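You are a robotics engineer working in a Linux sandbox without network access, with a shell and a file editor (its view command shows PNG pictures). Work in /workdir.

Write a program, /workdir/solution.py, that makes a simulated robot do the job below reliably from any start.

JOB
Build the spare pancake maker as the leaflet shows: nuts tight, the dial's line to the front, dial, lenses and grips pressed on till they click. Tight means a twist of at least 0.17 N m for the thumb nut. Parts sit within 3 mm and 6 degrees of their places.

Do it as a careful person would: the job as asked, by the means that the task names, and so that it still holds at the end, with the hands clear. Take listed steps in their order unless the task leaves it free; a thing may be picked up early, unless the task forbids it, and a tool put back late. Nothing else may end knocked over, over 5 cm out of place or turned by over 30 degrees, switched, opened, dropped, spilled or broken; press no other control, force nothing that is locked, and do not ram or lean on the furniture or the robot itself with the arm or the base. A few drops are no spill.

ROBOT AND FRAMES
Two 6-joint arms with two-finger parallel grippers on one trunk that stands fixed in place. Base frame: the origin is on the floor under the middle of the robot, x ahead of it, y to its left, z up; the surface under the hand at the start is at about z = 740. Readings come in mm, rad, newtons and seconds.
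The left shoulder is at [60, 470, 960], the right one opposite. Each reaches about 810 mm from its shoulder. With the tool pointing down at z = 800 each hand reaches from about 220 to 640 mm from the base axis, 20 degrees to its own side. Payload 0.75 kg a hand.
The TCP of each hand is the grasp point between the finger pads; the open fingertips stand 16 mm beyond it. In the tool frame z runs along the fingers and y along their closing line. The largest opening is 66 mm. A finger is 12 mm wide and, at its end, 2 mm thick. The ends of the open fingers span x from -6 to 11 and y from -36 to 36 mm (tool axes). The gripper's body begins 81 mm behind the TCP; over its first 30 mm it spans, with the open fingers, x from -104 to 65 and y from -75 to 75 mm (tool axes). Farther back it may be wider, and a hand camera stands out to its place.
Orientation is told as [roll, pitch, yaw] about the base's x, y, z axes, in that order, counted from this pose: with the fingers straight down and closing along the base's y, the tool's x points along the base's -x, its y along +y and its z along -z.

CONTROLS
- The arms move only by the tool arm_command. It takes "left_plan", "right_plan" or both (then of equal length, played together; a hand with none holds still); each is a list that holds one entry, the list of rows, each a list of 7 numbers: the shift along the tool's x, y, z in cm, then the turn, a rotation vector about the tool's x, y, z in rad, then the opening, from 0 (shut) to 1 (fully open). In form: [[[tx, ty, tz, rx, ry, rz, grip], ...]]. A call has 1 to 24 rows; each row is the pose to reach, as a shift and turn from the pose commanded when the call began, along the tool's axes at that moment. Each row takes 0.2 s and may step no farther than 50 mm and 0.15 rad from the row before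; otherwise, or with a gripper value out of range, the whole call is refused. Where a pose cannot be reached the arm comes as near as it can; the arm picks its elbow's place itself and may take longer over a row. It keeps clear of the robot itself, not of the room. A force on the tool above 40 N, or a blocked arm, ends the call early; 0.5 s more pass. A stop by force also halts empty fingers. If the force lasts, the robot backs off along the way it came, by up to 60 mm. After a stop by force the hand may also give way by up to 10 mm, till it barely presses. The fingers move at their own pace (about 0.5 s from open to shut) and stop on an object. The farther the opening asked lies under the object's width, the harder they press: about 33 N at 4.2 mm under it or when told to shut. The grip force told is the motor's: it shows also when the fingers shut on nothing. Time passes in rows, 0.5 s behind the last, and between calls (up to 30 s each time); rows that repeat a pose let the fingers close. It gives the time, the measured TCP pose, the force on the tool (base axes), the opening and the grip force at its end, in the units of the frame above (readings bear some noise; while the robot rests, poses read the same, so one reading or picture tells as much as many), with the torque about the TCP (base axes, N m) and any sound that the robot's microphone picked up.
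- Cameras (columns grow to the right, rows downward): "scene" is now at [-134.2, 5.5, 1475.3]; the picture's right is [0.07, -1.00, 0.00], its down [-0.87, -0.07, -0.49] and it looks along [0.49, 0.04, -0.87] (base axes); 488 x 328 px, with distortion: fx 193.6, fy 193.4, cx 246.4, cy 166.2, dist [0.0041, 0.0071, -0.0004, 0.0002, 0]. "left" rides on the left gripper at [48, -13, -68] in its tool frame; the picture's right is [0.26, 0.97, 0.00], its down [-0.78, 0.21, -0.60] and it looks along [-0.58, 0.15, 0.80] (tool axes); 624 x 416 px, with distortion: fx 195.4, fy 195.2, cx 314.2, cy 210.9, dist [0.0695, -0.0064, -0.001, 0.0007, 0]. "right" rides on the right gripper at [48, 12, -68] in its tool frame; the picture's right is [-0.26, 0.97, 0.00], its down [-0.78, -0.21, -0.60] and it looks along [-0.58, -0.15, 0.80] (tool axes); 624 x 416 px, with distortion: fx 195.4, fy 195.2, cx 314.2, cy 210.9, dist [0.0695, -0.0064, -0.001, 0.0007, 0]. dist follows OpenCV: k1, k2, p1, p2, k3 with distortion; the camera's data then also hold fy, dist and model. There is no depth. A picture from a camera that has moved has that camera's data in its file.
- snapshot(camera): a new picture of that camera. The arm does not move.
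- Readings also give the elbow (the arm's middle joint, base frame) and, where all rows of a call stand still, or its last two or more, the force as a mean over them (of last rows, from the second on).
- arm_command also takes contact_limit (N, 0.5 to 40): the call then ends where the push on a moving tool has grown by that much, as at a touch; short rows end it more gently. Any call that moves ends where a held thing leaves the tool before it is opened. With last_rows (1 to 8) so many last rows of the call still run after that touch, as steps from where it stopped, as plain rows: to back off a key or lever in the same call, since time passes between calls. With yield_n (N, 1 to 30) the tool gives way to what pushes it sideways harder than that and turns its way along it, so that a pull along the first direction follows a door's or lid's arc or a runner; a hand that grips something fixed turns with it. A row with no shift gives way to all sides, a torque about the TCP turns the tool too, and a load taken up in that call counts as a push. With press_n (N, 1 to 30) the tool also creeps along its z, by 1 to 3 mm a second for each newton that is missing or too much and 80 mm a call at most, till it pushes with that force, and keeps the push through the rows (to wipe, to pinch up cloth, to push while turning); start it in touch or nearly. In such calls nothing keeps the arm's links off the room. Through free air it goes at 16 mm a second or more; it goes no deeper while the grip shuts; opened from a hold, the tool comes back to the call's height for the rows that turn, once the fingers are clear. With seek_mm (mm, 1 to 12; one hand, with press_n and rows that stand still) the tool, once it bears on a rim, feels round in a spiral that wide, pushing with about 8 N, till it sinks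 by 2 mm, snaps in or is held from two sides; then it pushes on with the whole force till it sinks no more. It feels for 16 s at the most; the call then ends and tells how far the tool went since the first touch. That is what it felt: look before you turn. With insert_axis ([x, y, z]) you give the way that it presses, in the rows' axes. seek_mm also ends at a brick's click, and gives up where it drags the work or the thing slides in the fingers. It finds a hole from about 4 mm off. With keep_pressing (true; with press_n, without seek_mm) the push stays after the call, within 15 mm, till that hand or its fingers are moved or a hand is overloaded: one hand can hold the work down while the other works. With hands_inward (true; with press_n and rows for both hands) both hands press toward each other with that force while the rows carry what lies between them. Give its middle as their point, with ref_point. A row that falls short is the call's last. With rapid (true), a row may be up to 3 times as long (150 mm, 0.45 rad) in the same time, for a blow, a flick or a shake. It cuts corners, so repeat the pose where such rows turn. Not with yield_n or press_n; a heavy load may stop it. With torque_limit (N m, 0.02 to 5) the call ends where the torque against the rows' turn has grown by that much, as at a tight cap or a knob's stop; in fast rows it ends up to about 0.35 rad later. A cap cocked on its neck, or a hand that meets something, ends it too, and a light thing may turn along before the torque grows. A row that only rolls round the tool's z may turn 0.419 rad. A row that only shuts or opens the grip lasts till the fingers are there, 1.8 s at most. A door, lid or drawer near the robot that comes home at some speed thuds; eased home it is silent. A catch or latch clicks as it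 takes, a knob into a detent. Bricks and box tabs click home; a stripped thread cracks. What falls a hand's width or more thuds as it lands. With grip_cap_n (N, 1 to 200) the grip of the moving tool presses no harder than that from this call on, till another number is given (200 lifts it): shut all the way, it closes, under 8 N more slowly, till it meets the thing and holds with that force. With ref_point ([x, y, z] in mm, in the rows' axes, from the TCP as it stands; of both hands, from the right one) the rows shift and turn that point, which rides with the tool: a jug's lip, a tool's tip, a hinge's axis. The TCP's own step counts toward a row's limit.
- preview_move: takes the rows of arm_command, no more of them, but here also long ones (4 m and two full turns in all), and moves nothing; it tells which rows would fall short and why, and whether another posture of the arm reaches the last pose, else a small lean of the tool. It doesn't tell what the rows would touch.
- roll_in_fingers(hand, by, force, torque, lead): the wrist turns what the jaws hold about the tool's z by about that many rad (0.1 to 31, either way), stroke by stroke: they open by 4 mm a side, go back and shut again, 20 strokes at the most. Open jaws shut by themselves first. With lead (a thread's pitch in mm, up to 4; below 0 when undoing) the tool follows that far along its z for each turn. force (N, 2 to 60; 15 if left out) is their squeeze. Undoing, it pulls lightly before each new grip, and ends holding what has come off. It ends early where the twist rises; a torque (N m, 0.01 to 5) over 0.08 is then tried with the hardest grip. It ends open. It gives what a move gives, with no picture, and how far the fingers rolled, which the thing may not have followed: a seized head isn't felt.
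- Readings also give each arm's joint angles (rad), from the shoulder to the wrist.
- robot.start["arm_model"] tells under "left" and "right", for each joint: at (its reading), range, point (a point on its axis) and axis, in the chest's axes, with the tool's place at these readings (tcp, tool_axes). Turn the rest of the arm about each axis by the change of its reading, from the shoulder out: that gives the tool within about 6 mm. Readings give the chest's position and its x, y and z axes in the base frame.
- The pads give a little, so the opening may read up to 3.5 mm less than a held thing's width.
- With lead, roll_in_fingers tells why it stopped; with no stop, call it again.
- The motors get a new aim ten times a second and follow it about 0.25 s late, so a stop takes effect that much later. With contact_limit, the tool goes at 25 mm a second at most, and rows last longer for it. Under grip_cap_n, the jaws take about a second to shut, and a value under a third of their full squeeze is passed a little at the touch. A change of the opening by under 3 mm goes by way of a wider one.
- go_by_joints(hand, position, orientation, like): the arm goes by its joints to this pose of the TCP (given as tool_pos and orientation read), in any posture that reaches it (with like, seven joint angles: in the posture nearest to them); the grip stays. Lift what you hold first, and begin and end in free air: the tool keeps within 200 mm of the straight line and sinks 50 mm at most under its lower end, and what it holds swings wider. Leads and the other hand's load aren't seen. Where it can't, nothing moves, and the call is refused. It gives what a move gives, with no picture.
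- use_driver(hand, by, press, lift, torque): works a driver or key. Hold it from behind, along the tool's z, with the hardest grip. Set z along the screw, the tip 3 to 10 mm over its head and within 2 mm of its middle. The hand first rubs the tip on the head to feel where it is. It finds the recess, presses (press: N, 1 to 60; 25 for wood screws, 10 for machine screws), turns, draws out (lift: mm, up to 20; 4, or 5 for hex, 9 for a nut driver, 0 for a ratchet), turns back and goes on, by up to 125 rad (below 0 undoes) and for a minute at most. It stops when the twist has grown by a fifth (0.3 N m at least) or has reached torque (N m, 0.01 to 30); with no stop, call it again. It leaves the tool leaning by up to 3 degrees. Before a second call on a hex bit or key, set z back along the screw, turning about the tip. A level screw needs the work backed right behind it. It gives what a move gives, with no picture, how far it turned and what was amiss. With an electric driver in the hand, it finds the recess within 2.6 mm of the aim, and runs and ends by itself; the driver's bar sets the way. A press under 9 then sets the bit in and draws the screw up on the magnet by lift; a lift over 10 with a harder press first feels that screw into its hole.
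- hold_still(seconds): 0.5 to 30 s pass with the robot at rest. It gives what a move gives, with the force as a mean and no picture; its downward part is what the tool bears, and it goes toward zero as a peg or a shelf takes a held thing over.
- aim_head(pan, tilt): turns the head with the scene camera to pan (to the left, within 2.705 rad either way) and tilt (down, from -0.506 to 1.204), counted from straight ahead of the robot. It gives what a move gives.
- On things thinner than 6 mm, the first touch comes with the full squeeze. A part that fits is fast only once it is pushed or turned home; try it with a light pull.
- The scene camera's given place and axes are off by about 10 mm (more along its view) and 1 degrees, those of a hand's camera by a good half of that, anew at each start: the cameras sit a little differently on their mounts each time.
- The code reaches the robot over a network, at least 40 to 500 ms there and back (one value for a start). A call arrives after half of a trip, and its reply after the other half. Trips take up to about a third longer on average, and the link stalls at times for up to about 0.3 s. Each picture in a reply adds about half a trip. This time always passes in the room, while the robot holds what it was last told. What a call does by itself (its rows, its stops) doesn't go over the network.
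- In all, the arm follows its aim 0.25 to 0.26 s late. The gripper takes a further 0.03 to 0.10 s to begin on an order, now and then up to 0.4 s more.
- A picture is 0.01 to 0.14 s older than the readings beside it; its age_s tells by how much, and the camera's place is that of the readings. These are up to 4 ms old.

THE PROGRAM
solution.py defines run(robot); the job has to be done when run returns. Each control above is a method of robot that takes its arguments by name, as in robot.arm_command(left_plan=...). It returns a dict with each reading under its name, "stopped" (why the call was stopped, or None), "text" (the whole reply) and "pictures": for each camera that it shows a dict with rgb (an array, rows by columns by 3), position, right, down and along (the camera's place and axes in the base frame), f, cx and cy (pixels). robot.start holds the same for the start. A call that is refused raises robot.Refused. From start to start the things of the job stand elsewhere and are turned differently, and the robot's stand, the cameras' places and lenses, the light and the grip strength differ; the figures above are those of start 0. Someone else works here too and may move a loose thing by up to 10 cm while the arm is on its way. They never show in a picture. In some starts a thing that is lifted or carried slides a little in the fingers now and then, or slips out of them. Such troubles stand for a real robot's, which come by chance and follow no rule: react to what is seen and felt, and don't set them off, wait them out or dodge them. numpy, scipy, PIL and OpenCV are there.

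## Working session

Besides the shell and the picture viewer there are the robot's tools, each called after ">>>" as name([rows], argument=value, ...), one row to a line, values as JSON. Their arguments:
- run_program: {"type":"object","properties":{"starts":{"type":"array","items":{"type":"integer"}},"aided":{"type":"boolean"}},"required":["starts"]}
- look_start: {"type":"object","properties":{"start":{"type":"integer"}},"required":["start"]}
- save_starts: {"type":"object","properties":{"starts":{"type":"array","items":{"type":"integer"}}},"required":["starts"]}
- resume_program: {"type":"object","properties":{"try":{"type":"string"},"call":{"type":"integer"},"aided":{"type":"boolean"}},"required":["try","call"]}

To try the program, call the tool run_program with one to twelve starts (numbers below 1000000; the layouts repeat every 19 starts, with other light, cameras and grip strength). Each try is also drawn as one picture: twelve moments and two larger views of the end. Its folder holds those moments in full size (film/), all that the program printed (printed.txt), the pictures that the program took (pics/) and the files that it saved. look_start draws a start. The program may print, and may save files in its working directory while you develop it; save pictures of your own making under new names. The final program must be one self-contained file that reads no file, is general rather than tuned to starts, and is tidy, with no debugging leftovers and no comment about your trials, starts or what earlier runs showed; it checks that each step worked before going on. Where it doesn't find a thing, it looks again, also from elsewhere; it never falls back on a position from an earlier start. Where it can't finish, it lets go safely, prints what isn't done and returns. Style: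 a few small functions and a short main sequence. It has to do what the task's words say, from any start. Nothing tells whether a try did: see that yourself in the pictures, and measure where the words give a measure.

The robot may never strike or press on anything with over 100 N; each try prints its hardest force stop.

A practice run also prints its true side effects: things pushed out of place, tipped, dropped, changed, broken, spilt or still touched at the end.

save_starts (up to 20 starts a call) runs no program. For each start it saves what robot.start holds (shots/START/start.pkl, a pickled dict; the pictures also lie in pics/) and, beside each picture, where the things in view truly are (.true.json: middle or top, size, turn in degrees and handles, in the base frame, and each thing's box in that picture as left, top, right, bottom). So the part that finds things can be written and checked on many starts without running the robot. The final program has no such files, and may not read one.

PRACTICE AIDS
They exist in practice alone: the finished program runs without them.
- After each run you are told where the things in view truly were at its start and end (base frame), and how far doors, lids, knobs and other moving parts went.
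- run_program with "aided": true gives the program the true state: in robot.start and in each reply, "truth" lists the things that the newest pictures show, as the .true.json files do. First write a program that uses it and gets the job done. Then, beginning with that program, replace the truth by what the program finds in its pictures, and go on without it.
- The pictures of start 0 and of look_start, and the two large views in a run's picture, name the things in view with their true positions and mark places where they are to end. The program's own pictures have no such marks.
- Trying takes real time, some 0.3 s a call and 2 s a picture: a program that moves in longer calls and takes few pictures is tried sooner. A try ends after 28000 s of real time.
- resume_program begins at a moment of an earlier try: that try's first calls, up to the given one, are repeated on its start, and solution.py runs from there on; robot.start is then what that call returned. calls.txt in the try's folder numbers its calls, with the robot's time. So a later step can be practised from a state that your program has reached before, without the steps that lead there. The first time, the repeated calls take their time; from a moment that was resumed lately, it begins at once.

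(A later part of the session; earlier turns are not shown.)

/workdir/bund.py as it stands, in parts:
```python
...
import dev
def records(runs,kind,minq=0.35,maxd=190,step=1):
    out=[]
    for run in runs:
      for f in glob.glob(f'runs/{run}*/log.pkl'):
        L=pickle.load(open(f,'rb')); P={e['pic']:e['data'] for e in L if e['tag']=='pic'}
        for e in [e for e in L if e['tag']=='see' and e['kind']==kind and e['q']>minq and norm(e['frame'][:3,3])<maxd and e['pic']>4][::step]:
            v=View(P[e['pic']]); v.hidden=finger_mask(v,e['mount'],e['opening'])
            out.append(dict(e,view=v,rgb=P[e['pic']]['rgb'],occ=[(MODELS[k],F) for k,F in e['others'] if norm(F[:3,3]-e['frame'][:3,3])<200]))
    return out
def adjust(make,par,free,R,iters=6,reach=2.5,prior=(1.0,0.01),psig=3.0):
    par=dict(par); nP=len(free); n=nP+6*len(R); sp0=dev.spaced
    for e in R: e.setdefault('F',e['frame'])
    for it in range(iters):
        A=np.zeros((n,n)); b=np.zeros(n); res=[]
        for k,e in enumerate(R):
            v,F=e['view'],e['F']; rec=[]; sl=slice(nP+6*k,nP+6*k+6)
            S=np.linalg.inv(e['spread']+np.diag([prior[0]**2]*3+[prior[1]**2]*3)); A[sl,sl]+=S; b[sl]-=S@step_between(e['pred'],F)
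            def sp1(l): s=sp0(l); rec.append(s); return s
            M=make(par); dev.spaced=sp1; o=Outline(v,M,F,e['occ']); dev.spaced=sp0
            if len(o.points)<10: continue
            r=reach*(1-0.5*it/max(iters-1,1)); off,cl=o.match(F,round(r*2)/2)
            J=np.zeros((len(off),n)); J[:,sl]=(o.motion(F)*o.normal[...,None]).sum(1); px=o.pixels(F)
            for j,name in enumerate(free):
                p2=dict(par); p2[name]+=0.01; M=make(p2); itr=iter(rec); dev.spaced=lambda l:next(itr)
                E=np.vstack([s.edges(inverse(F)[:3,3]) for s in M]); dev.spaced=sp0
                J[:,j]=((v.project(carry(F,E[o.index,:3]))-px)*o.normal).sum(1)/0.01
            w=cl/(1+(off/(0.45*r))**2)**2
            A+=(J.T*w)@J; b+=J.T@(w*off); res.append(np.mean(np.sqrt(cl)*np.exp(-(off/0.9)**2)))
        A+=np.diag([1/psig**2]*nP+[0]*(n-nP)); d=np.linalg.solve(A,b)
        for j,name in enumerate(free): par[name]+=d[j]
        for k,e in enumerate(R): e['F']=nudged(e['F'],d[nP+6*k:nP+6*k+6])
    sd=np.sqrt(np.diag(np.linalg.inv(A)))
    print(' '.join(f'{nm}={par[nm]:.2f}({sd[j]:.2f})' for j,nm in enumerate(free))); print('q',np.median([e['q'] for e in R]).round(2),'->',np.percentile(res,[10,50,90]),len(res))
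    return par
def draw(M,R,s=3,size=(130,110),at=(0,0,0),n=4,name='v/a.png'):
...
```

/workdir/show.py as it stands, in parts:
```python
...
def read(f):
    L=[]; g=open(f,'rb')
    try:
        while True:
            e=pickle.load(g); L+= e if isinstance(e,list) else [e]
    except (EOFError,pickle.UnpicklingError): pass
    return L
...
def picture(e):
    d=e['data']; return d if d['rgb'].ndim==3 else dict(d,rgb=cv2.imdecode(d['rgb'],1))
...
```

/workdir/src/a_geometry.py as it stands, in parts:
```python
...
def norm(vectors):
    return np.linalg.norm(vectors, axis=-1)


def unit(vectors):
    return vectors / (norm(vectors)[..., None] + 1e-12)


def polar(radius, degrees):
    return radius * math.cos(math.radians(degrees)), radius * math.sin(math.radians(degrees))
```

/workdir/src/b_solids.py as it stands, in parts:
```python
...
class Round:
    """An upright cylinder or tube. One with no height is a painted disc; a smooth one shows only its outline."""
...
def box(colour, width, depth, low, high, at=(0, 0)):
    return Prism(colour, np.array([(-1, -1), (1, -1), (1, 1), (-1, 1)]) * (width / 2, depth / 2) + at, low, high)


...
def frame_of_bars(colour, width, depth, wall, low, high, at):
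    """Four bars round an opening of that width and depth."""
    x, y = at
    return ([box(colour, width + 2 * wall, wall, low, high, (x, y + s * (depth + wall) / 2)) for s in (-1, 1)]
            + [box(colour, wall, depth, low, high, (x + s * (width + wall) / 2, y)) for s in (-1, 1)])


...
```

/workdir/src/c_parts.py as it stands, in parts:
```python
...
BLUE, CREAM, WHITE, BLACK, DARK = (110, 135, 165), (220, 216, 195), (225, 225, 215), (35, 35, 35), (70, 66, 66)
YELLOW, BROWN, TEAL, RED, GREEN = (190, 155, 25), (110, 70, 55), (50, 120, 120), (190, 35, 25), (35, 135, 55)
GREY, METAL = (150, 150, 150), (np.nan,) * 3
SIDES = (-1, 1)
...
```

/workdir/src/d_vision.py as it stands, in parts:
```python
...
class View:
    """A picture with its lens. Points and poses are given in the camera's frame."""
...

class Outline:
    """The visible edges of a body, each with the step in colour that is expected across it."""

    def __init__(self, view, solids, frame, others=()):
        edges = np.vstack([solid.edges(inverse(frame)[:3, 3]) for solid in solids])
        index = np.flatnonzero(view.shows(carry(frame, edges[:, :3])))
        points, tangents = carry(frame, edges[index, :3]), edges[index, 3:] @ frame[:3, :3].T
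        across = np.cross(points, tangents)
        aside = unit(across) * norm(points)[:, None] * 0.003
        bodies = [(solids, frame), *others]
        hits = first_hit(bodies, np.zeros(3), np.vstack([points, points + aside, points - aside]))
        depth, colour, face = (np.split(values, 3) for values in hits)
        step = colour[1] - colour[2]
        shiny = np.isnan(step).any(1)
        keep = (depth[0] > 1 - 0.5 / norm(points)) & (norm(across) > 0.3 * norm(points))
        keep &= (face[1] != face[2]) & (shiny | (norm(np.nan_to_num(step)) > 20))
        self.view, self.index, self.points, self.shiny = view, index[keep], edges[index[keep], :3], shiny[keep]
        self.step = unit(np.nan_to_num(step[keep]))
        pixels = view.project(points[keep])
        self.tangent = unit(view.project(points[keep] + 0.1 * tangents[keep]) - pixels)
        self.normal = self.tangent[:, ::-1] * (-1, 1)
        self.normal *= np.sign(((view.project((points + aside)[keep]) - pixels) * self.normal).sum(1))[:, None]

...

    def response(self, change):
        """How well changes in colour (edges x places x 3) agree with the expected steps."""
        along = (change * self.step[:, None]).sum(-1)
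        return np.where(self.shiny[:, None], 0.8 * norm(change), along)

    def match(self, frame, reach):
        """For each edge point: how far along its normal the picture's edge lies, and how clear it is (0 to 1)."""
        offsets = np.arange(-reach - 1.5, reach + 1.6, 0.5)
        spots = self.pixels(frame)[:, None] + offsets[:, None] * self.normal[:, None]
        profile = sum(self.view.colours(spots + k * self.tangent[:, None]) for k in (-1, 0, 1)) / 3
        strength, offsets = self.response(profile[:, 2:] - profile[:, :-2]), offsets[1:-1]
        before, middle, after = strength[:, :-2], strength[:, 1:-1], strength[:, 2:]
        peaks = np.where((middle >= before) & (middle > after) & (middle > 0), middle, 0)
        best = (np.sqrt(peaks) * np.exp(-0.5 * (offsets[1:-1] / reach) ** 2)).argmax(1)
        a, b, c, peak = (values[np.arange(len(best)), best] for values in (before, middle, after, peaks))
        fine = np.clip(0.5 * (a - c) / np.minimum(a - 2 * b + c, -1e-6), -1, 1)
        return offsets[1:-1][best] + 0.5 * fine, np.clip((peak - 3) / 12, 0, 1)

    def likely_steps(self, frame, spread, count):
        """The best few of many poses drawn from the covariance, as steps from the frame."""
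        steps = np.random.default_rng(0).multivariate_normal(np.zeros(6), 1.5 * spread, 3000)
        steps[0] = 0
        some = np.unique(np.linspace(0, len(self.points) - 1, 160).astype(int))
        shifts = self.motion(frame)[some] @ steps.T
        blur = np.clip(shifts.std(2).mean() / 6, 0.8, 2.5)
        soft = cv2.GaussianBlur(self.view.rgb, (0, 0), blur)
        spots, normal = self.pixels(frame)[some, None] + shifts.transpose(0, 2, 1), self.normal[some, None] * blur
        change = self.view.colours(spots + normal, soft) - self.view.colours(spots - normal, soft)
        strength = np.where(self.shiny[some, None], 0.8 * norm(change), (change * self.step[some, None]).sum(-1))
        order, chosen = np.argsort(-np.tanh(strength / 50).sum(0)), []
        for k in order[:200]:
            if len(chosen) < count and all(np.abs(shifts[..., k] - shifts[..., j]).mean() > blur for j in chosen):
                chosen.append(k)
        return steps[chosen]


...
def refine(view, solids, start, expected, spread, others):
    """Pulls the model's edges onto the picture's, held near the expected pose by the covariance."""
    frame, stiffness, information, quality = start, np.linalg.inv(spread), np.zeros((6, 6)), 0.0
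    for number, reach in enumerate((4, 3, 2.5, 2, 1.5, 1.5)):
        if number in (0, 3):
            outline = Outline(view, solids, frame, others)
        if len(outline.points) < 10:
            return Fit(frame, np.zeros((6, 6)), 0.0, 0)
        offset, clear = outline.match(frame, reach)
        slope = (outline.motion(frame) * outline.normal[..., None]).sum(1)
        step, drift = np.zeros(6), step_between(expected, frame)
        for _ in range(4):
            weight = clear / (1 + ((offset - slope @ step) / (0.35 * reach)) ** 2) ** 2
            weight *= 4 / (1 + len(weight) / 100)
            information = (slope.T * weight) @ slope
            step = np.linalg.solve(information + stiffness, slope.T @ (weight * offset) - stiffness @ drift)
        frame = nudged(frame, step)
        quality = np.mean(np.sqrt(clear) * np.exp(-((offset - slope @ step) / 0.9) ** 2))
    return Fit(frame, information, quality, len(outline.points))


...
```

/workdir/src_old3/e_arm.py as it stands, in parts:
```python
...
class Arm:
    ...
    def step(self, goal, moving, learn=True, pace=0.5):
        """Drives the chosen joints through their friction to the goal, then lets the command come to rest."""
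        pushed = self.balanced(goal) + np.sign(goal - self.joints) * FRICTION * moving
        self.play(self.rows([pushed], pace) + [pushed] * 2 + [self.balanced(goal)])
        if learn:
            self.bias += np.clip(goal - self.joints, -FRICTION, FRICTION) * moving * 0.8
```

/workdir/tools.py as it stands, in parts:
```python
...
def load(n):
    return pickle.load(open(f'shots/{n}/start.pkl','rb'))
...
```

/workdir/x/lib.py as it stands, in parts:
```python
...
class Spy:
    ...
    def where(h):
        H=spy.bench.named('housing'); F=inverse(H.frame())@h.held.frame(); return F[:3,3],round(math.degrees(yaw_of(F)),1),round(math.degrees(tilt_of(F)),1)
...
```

```bash
cd /workdir; cut -c1-200 runs/016_start0/trace.txt | grep -v "^ " | tail -62; echo; cut -c1-200 runs/016_start16/trace.txt | tail -12; grep -n "fingers\|offsets" runs/016*/trace.txt
```

```text
[10 p4 15s]   see dial ok q=0.71 n=80 chi=1 [ 0.1 -0.3  0.1] [-0.   0.   0.1]
[10 p4 15s]   see fuse ok q=0.61 n=105 chi=4 [-1.  -3.  -0.3] [-0.  0.  0.]
[10 p4 15s]   see housing ok q=0.62 n=978 chi=14 [ 4.9 -2.6 -2.9] [-0.  -0.1 -0.4]
[10 p4 15s]   see plate ok q=0.78 n=410 chi=3 [-2.6  1.3  0.7] [0.  0.1 0.1]
[10 p4 15s]   see shield ok q=0.57 n=484 chi=6 [0.2 0.9 1.1] [ 0.1  0.2 -0.2]
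[10 p4 15s]   see insulator ok q=0.68 n=146 chi=1 [-1.2 -0.7  0.2] [-0.  0. -0.]
[10 p4 15s]   see insulator ok q=0.65 n=133 chi=0 [-0.1 -0.6  0.1] [ 0. -0. -0.]
[10 p4 15s]   see housing ok q=0.63 n=619 chi=7 [ 0.4 -2.7  3.1] [-0.5 -0.3 -0.1]
[10 p4 15s]   see insulator NO q=0.23 n=50 chi=1 [-0.  -0.2 -0.5] [-0.   0.1 -0. ]
[10 p4 15s]   see thermostat ok q=0.64 n=209 chi=0 [-0.1 -0.3 -0.1] [ 0.  -0.   0.1]
[10 p4 15s]   see dial ok q=0.78 n=100 chi=2 [ 0.1  0.3 -0.9] [ 0.1 -0.1 -0.1]
[10 p4 15s]   see fuse ok q=0.76 n=88 chi=2 [-0.   0.6 -0.3] [-0.1  0.  -0.1]
[10 p4 15s] offsets [-0.6 -0.  -0.8  2.6  1.1 -0.4] [-1.3 -1.2 -4. ]
[10 p4 15s]  - park
[20 p8 36s] fingers 0.9422969360487541
[20 p8 36s]   see housing NO q=0.00 n=0 chi=0 [0. 0. 0.] [0. 0. 0.]
[20 p8 36s]   see insulator ok q=0.69 n=135 chi=0 [-6.4 -8.2 -5.3] [-0.3  1.  -0.9]
[20 p8 36s]   see insulator ok q=0.71 n=110 chi=3 [ 0.8 -1.6  2.7] [ 0.6 -0.9 -1.1]
[20 p8 36s]   see housing ok q=0.56 n=1103 chi=5 [ 3.9  0.4 -4.8] [-0.9 -0.4 -1. ]
[20 p8 36s]   see plate ok q=0.53 n=621 chi=15 [ 2.6 -4.5 -0.1] [ 0.1 -0.   0.7]
[20 p8 36s]   see insulator ok q=0.68 n=136 chi=4 [0.8 0.8 0.2] [-0.   0.1  0. ]
[20 p8 36s]   see insulator ok q=0.68 n=133 chi=1 [0.4 0.2 0.3] [ 0.  0. -0.]
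[20 p8 36s]   see insulator ok q=0.70 n=136 chi=0 [0.  0.1 0.4] [-0. -0. -0.]
[20 p8 36s]   see housing ok q=0.60 n=1257 chi=18 [-7.8  0.4  4. ] [ 0.3  0.4 -0.1]
[20 p8 36s]   see shield ok q=0.62 n=580 chi=0 [-0.1 -0.3  0.1] [-0.   0.   0.1]
[20 p8 36s]   see insulator ok q=0.68 n=136 chi=5 [ 0.2 -0.6  0.8] [ 0.1 -0.1 -0.1]
[20 p8 36s]   see fuse ok q=0.68 n=112 chi=0 [-0.1 -0.  -0. ] [-0.   0.   0.2]
[20 p8 36s]   see housing ok q=0.51 n=1070 chi=3 [ 0.2 -2.3 -0.6] [-0.3 -0.1  0.1]
[20 p8 36s]   see insulator ok q=0.71 n=138 chi=2 [0.3 0.7 0.1] [-0.   0.1  0. ]
[20 p8 36s]   see insulator ok q=0.65 n=142 chi=0 [ 0.1 -0.1 -0.3] [-0.1 -0.   0. ]
[20 p8 36s]   see insulator NO q=0.43 n=149 chi=1 [-0.   0.  -0.5] [0.  0.1 0. ]
[20 p8 36s] offsets [ 0.4 -0.2 -0.5 -0.9 -1.7 -1.6] [-9.1 -1.3 -3. ]
[20 p8 36s]  - park
[22 p8 44s] == relay ('insulator', 'right', np.float64(3.7), array([309.9, -54.5, 740.1]), '->', array([ 290., -125.,  740.]), 'lean', 0)
[22 p8 44s]  - pick
[22 p8 44s]  - grasp
[24 p9 49s]   see insulator ok q=0.70 n=131 chi=10 [ 1.  -2.5  1.2] [-0.2  0.1  0. ]
[25 p9 51s]     settle 1 [  3.7   0.6 -28.7] -> [ 1.4  0.2 -0.3] [ 0.  -0.1 -0. ] bias [ 0.3 -1.8  1.9  0.6 -0.8  2.8]
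[26 p10 51s]   see insulator ok q=0.67 n=133 chi=1 [-0.2 -0.4  0.2] [0. 0. 0.]
[26 p10 51s]     settle 0 [ 1.7  0.3 -2.3] -> [ 1.7  0.3 -2.3] [-0.  -0.1 -0. ] bias [ 0.3 -1.8  1.9  0.6 -0.8  2.8]
[27 p10 53s]     settle 0 [ 0.9 -0.   0.3] -> [ 0.9 -0.   0.3] [-0.2  0.1 -0.1] bias [-0.3 -0.6 -0.4  0.2  1.7  2.8]
[28 p10 54s]    opening 31.7
[30 p11 56s]   see insulator ok q=0.55 n=99 chi=1 [-0.4 -0.4 -0.5] [-0.   0.2  0. ]
[30 p11 56s]    in hand [-0.5 -0.7 -0.2  0.1 -0.   0. ] 31.5
[30 p11 56s]  - put_down
[32 p12 61s]   see insulator ok q=0.64 n=99 chi=0 [-0.1 -0.  -0.2] [ 0.1  0.  -0. ]
[33 p12 62s]     settle 1 [ -0.5  -0.4 -20.4] -> [-1.7 -2.  -0.7] [-0.3  0.2  0.3] bias [-0.3 -5.5  3.1  1.3 -0.1 -1.7]
[34 p12 64s]     TAP [-0.1  0.5  0.1]
[34 p12 64s]  - let_go
[38 p13 68s]   see insulator ok q=0.72 n=131 chi=1 [0.2 0.8 0.4] [-0.  0.  0.]
[38 p13 68s] == drag_housing ('housing', 'left', np.float64(10.8), array([538.8, -13.4, 739.5]), '->', array([405., -15., 740.]), 'lean', 0)
[38 p13 68s]  - grasp
[38 p13 68s]  - park
[42 p14 78s]   see housing ok q=0.62 n=1243 chi=6 [ 0.4  1.4 -1.8] [ 0.1  0.2 -0.1]
[45 p14 83s]     settle 3 [  5.5   1.3 -35.5] -> [ 0.1 -0.3  0.6] [-0.4  0.5  0.1] bias [-0.2 -0.2 -2.4  1.   1.7 -1.9]
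[46 p15 83s]   see housing ok q=0.58 n=1067 chi=2 [ 0.2  0.4 -0.2] [-0.   0.1 -0. ]
[46 p15 83s]     settle 0 [ 0.5 -0.4 -1.3] -> [ 0.5 -0.4 -1.3] [-0.4  0.5  0.1] bias [-0.2 -0.2 -2.4  1.   1.7 -1.9]
[49 p15 88s]     settle 2 [ 0.7 -0.6  1.2] -> [-0.5  0.7 -0.2] [0.1 0.3 0.2] bias [ 0.3 -1.4 -2.8  0.2  3.5 -0.4]
[50 p15 89s]    opening 28.6
[52 p16 91s]   see housing NO q=0.49 n=801 chi=1 [-0.1  0.1 -1. ] [-0.   0.3  0.7]
[52 p16 91s]   see housing NO q=0.49 n=798 chi=1 [-0.   0.1 -1. ] [-0.   0.3  0.7]
[52 p16 91s]   see housing NO q=0.49 n=799 chi=1 [ 0.2  0.  -1. ] [-0.1  0.3  0.5]

[20 p8 41s]   see insulator ok q=0.67 n=147 chi=0 [ 0.1 -0.1  0. ] [-0. -0. -0.]
[20 p8 41s]   see insulator ok q=0.70 n=142 chi=0 [0.1 0.1 0.3] [ 0.1  0.  -0. ]
[20 p8 41s] offsets [-0.5  0.2 -0.6 -0.1  1.4 -0.5] [-0.6  1.2 -0.8]
[20 p8 41s]  - park
[22 p8 50s] == relay ('fuse', 'left', np.float64(5.4), array([433.9, 216.7, 740. ]), '->', array([415., 300., 740.]), 'lean', 0)
[22 p8 50s]  - pick
[22 p8 50s]  - grasp
[24 p9 55s]   see fuse ok q=0.56 n=99 chi=3 [-0.5 -1.5  0. ] [-0.   0.   0.1]
[25 p9 58s]     settle 1 [  2.1  -1.2 -28.9] -> [-0.6  0.3  1.7] [-0.   0.1  0.2] bias [ 3.1 -5.7  0.3  0.2  2.7  0.9]
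[26 p10 58s]   see fuse NO q=0.41 n=106 chi=0 [-0.1 -0.1 -0.2] [-0. -0. -0.]
[26 p10 58s]   see fuse NO q=0.41 n=106 chi=0 [-0.1 -0.1 -0.3] [0.  0.  0.3]
[26 p10 58s]   see fuse NO q=0.41 n=106 chi=0 [-0.1 -0.  -0.2] [ 0.   0.  -0.1]
runs/016_start0/trace.txt:1:[10 p4 15s] fingers 0.9549524286307918
runs/016_start0/trace.txt:22:[10 p4 15s] offsets [-0.6 -0.  -0.8  2.6  1.1 -0.4] [-1.3 -1.2 -4. ]
runs/016_start0/trace.txt:24:[20 p8 36s] fingers 0.9422969360487541
runs/016_start0/trace.txt:41:[20 p8 36s] offsets [ 0.4 -0.2 -0.5 -0.9 -1.7 -1.6] [-9.1 -1.3 -3. ]
runs/016_start16/trace.txt:1:[10 p4 18s] fingers 0.9515730665386102
runs/016_start16/trace.txt:25:[10 p4 18s] offsets [ 1.1 -0.2 -0.4 -3.1 -2.7 -0.6] [-13.9   3.1  -3.6]
runs/016_start16/trace.txt:27:[20 p8 41s] fingers 0.9835540246472392
runs/016_start16/trace.txt:45:[20 p8 41s] offsets [-0.5  0.2 -0.6 -0.1  1.4 -0.5] [-0.6  1.2 -0.8]
runs/016_start2/trace.txt:1:[10 p4 19s] fingers 0.9427406208428685
runs/016_start2/trace.txt:21:[10 p4 19s] offsets [ 1.4 -0.5 -0.3 -3.4 -1.6  0.8] [-8.5  1.3 -3.5]
runs/016_start2/trace.txt:23:[20 p8 43s] fingers 0.9711445704791498
runs/016_start2/trace.txt:41:[20 p8 43s] offsets [-0.9 -0.4 -0.1  2.5 -2.2 -0.1] [-10.1  -2.9  -2.7]
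runs/016_start7/trace.txt:1:[10 p4 17s] fingers 0.9797833922120632
runs/016_start7/trace.txt:22:[10 p4 17s] offsets [ 0.4 -0.4 -0.   0.3  2.6  1.8] [ 4.  -0.5 -2.6]
runs/016_start7/trace.txt:24:[20 p8 40s] fingers 0.9450298546426084
runs/016_start7/trace.txt:43:[20 p8 40s] offsets [-0.6 -0.1 -0.3  1.5 -1.4 -0.7] [-7.9 -2.  -1.3]
```

View /workdir/runs/016_start7/film.png

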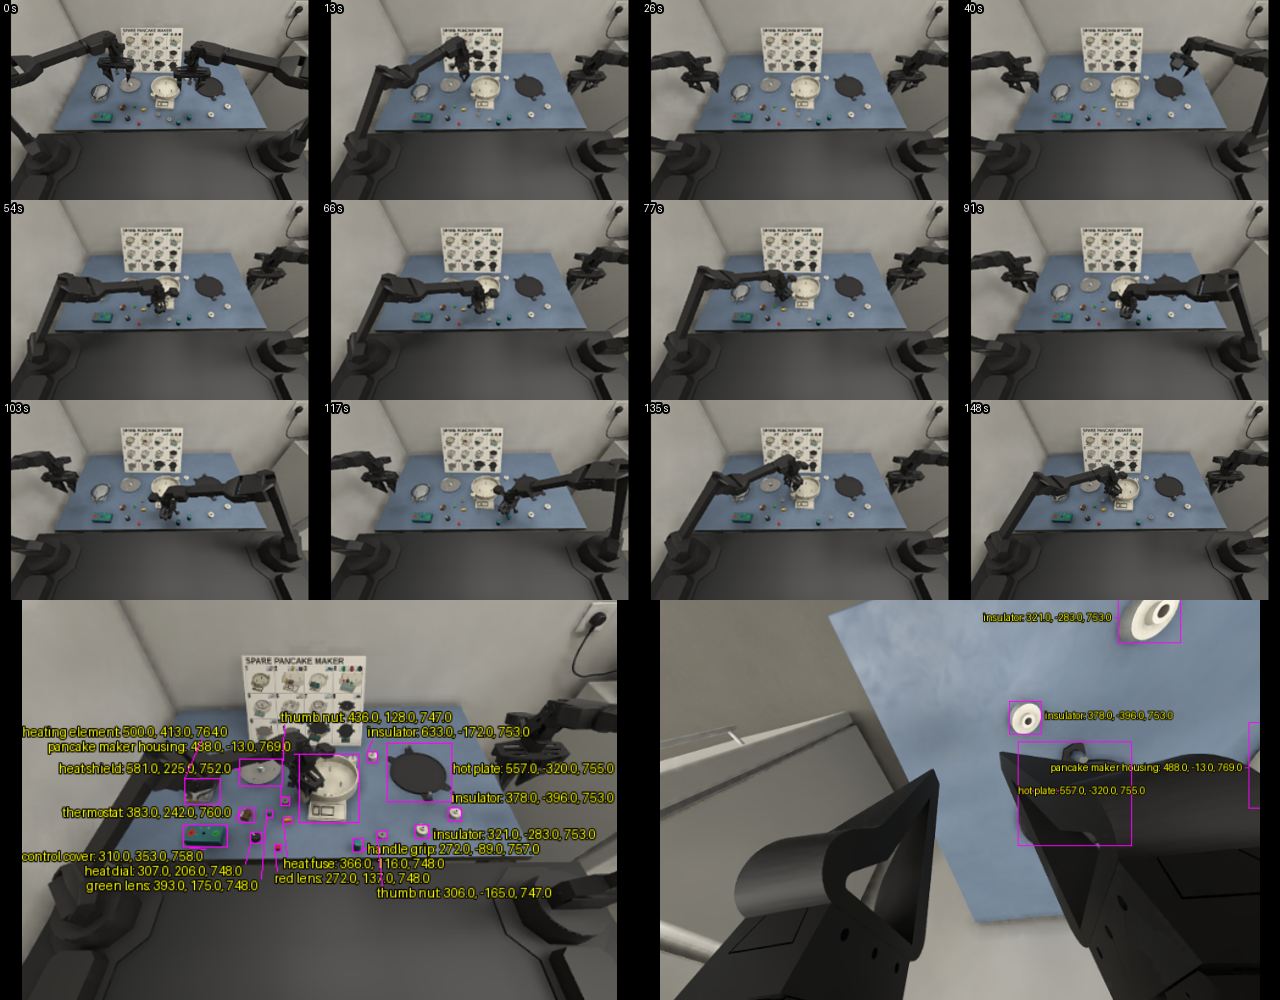

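```bash
cd /workdir && export OMP_NUM_THREADS=1 && SZ=400,300 S=2.3 N=2 python show.py 016:0 14 15 16 && cp v/a.png v/b.png && SZ=60,60 S=7 python show.py 016:16 9 -9 10 -10
```

```text
(no output)
```

View /workdir/v/b.png

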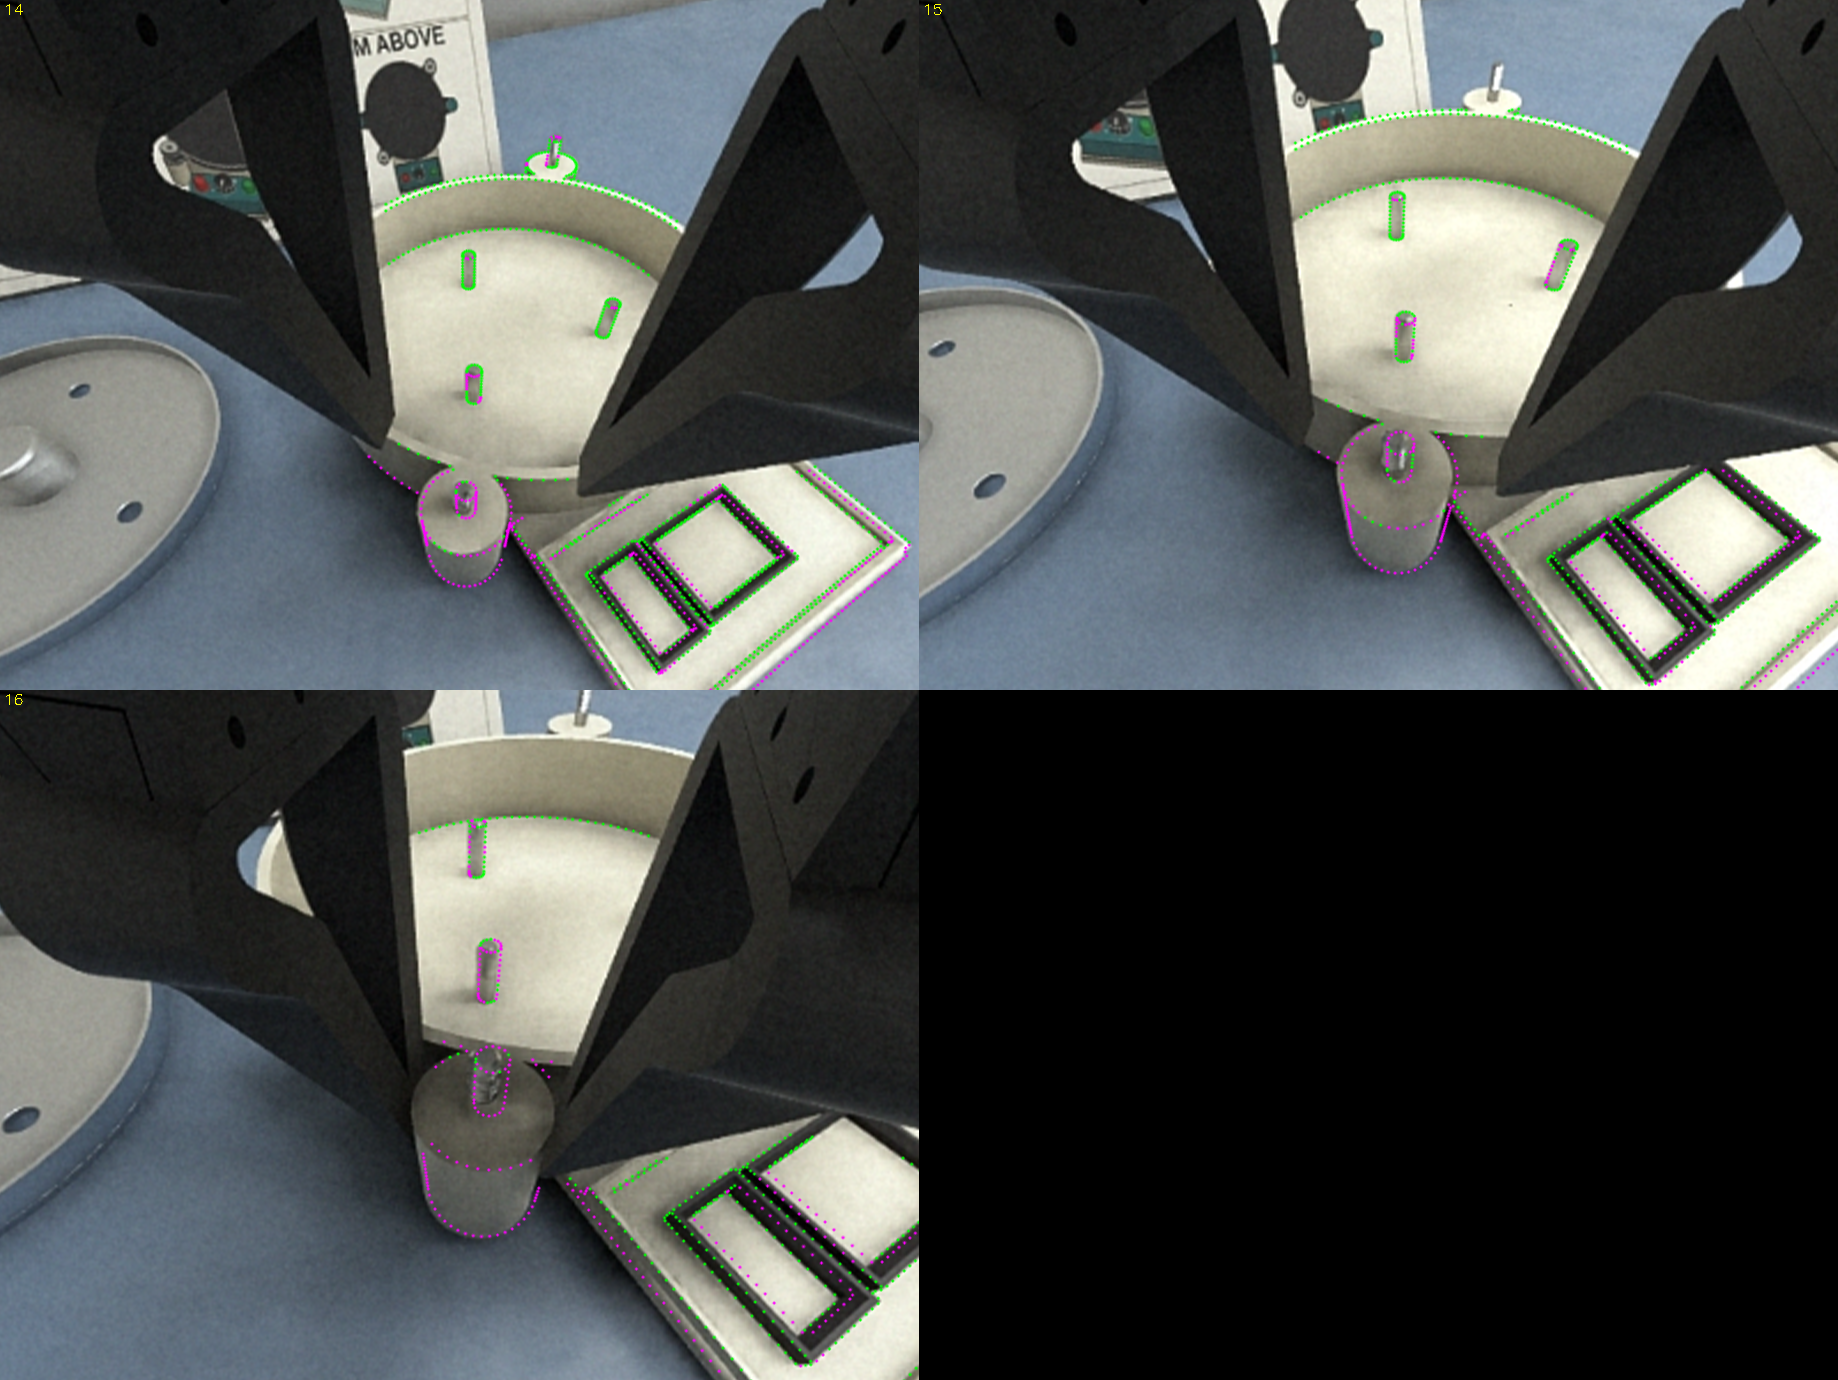

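View /workdir/v/a.png

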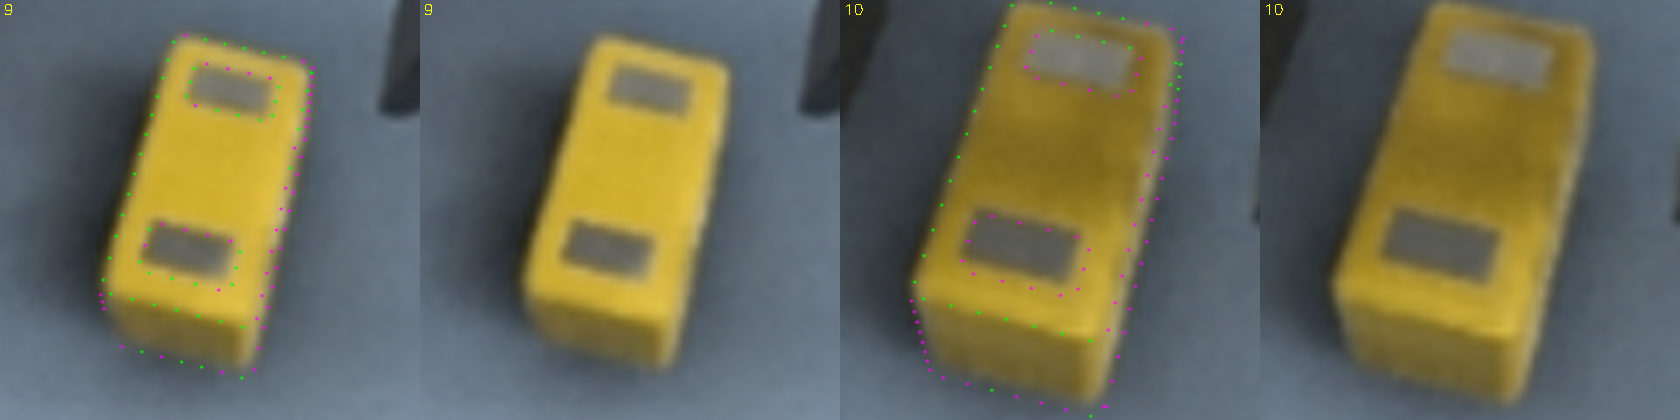

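```bash
cd /workdir && export OMP_NUM_THREADS=1 && python - <<'E'
def sub(f,a,b,n=1):
    s=open(f).read(); assert a in s,(f,a); open(f,'w').write(s.replace(a,b,n))
f='src/d_vision.py'
sub(f,'''class Outline:
    """The visible edges of a body, each with the step in colour that is expected across it."""
''','''class Outline:
    """The visible edges of a body, each with the steps in colour to expect across it, with either side in shadow."""
''')
sub(f,'''norm(np.nan_to_num(step)) > 20))''','''norm(np.nan_to_num(step)) > 30))''')
sub(f,'''        self.step = unit(np.nan_to_num(step[keep]))
''','''        self.steps = unit(np.nan_to_num([a * colour[1][keep] - b * colour[2][keep] for a, b in ((1, 1), (1, 2), (2, 1))]))
        self.slack = np.maximum(0.9, 0.55 * view.focal[0] / norm(points[keep]))
''')
sub(f,'''    def response(self, change):
        """How well changes in colour (edges x places x 3) agree with the expected steps."""
        along = (change * self.step[:, None]).sum(-1)
        return np.where(self.shiny[:, None], 0.8 * norm(change), along)
''','''    def response(self, change, some=slice(None)):
        """How well changes in colour (edges x places x 3) agree with the expected steps."""
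        along = (change @ self.steps[:, some].transpose(1, 2, 0).astype(np.float32)).max(-1)
        return np.where(self.shiny[some, None], 0.8 * norm(change), along)
''')
sub(f,'''        strength = np.where(self.shiny[some, None], 0.8 * norm(change), (change * self.step[some, None]).sum(-1))
        order, chosen = np.argsort(-np.tanh(strength / 50).sum(0)), []''','''        order, chosen = np.argsort(-np.tanh(self.response(change, some) / 50).sum(0)), []''')
sub(f,'''(offset - slope @ step) / 0.9) ** 2))''','''(offset - slope @ step) / outline.slack) ** 2))''')
sub(f,'''        return offsets[1:-1][best] + 0.5 * fine, np.clip((peak - 3) / 12, 0, 1)''','''        light = profile.mean((1, 2))
        return offsets[1:-1][best] + 0.5 * fine, np.clip((peak - 3) / (2 + 0.08 * light), 0, 1)''')
f='bund.py'
sub(f,"L=pickle.load(open(f,'rb')); P={e['pic']:e['data'] for e in L if e['tag']=='pic'}","L=read(f); P={e['pic']:e for e in L if e['tag']=='pic'}; L=list({(e['pic'],e['kind'],tuple((e['pred'][:3,3]/8).round())):e for e in L if e['tag']=='see'}.values())")
sub(f,"and e['pic']>4][::step]:\n            v=View(P[e['pic']])","and e['pic']>(8 if 'cam' in e else 4) and (held is None or e.get('held',False)==held)][::step]:\n            d=picture(P[e['pic']]); v=View(d)")
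sub(f,"rgb=P[e['pic']]['rgb']","rgb=d['rgb'],file=f")
sub(f,"maxd=190,step=1","maxd=190,step=1,held=None")
sub(f,"np.exp(-(off/0.9)**2)","np.exp(-(off/o.slack)**2)")
E
cat > t18.py <<'E'
from bund import *
def mk(p): return [Round(CREAM, p['R'], p['f'], p['top'], bore=p['bore']), Round(CREAM, p['bore'], p['f'], p['bf']),
   box(CREAM, p['pw'], 79, p['f'], p['fl'], (0, p['py'])),
   *frame_of_bars(CREAM, p['cw'], p['cd'], p['ct'], p['fl'], p['rim'], (0, p['y'])),
   *frame_of_bars(BLACK, p['tw'], p['td'], p['wall'], p['fl'], p['srim'], (0, p['y'])),
   *frame_of_bars(BLACK, p['fw'], p['fd'], p['wall'], p['fl'], p['srim'], (p['fx'], p['y'])),
   *[Round(CREAM, p['br'], p['f2'], p['bt'], polar(p['sr'],a+p['sa'])) for a in (225,45)], *[Round(METAL, p['str'], p['bt'], p['st'], polar(p['sr'],a+p['sa'])) for a in (225,45)],
   *[Round(METAL, p['pr'], p['bf'], p['pt'], polar(p['pR'],a+p['pa'])) for a in (90,210,330)],
   box(CREAM, p['kw'], p['kd'], 12, p['kh'], (0, p['ky'])), box(CREAM, p['dw'], p['kd'], p['kh'], p['dh'], (0, p['ky'])),
   *[box(YELLOW, p['yw'], p['kd'], p['kh'], p['kh'], (p['yx'] * s, p['ky'])) for s in SIDES]]
p=dict(R=95,f=6.5,f2=6.5,top=44,bore=90.6,bf=12,pw=115,fl=10,py=-119.2,cw=107.9,cd=55.2,ct=3.45,rim=14.8,y=-125,tw=35.6,td=25.4,wall=3.1,srim=14.8,fw=15.3,fd=27.3,fx=-34.4,br=14.4,bt=44,sr=108,sa=0,pt=32.6,st=58,pr=3.2,pR=45,pa=0,kw=41,kd=12,kh=32.4,ky=-81.6,dw=7,dh=42.6,yw=8,yx=11,str=3)
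R=[e for e in records(['011'],'housing',0.5,400) if e['pic']<28][::2]+records(['016'],'housing',0.4,400)
p=adjust(mk,p,[k for k in p if k not in('R','top')],R,7,2.5,prior=(2,0.01)); draw(mk(p),R[-9:][::2]+R[3:4],2.3,(260,220),(-40,-80,12),3)
E
time python t18.py
```

```text
f=7.65(0.17) f2=5.53(0.35) bore=90.48(0.12) bf=12.09(0.08) pw=113.27(0.16) fl=11.56(0.12) py=-119.39(0.12) cw=106.82(0.13) cd=54.75(0.07) ct=3.25(0.03) rim=16.44(0.12) y=-125.67(0.10) tw=35.24(0.09) td=25.16(0.06) wall=2.99(0.03) srim=16.35(0.13) fw=15.19(0.07) fd=27.16(0.06) fx=-34.00(0.05) br=14.49(0.04) bt=44.06(0.13) sr=107.94(0.09) sa=-0.07(0.03) pt=32.56(0.12) st=58.66(0.18) pr=3.37(0.03) pR=44.90(0.06) pa=-0.05(0.06) kw=41.00(3.00) kd=12.00(3.00) kh=32.40(3.00) ky=-81.60(3.00) dw=7.00(3.00) dh=42.60(3.00) yw=8.00(3.00) yx=11.00(3.00) str=2.84(0.04)
q 0.59 -> [0.7  0.78 0.79] 15
real	0m24.479s
user	0m24.022s
sys	0m0.116s
```

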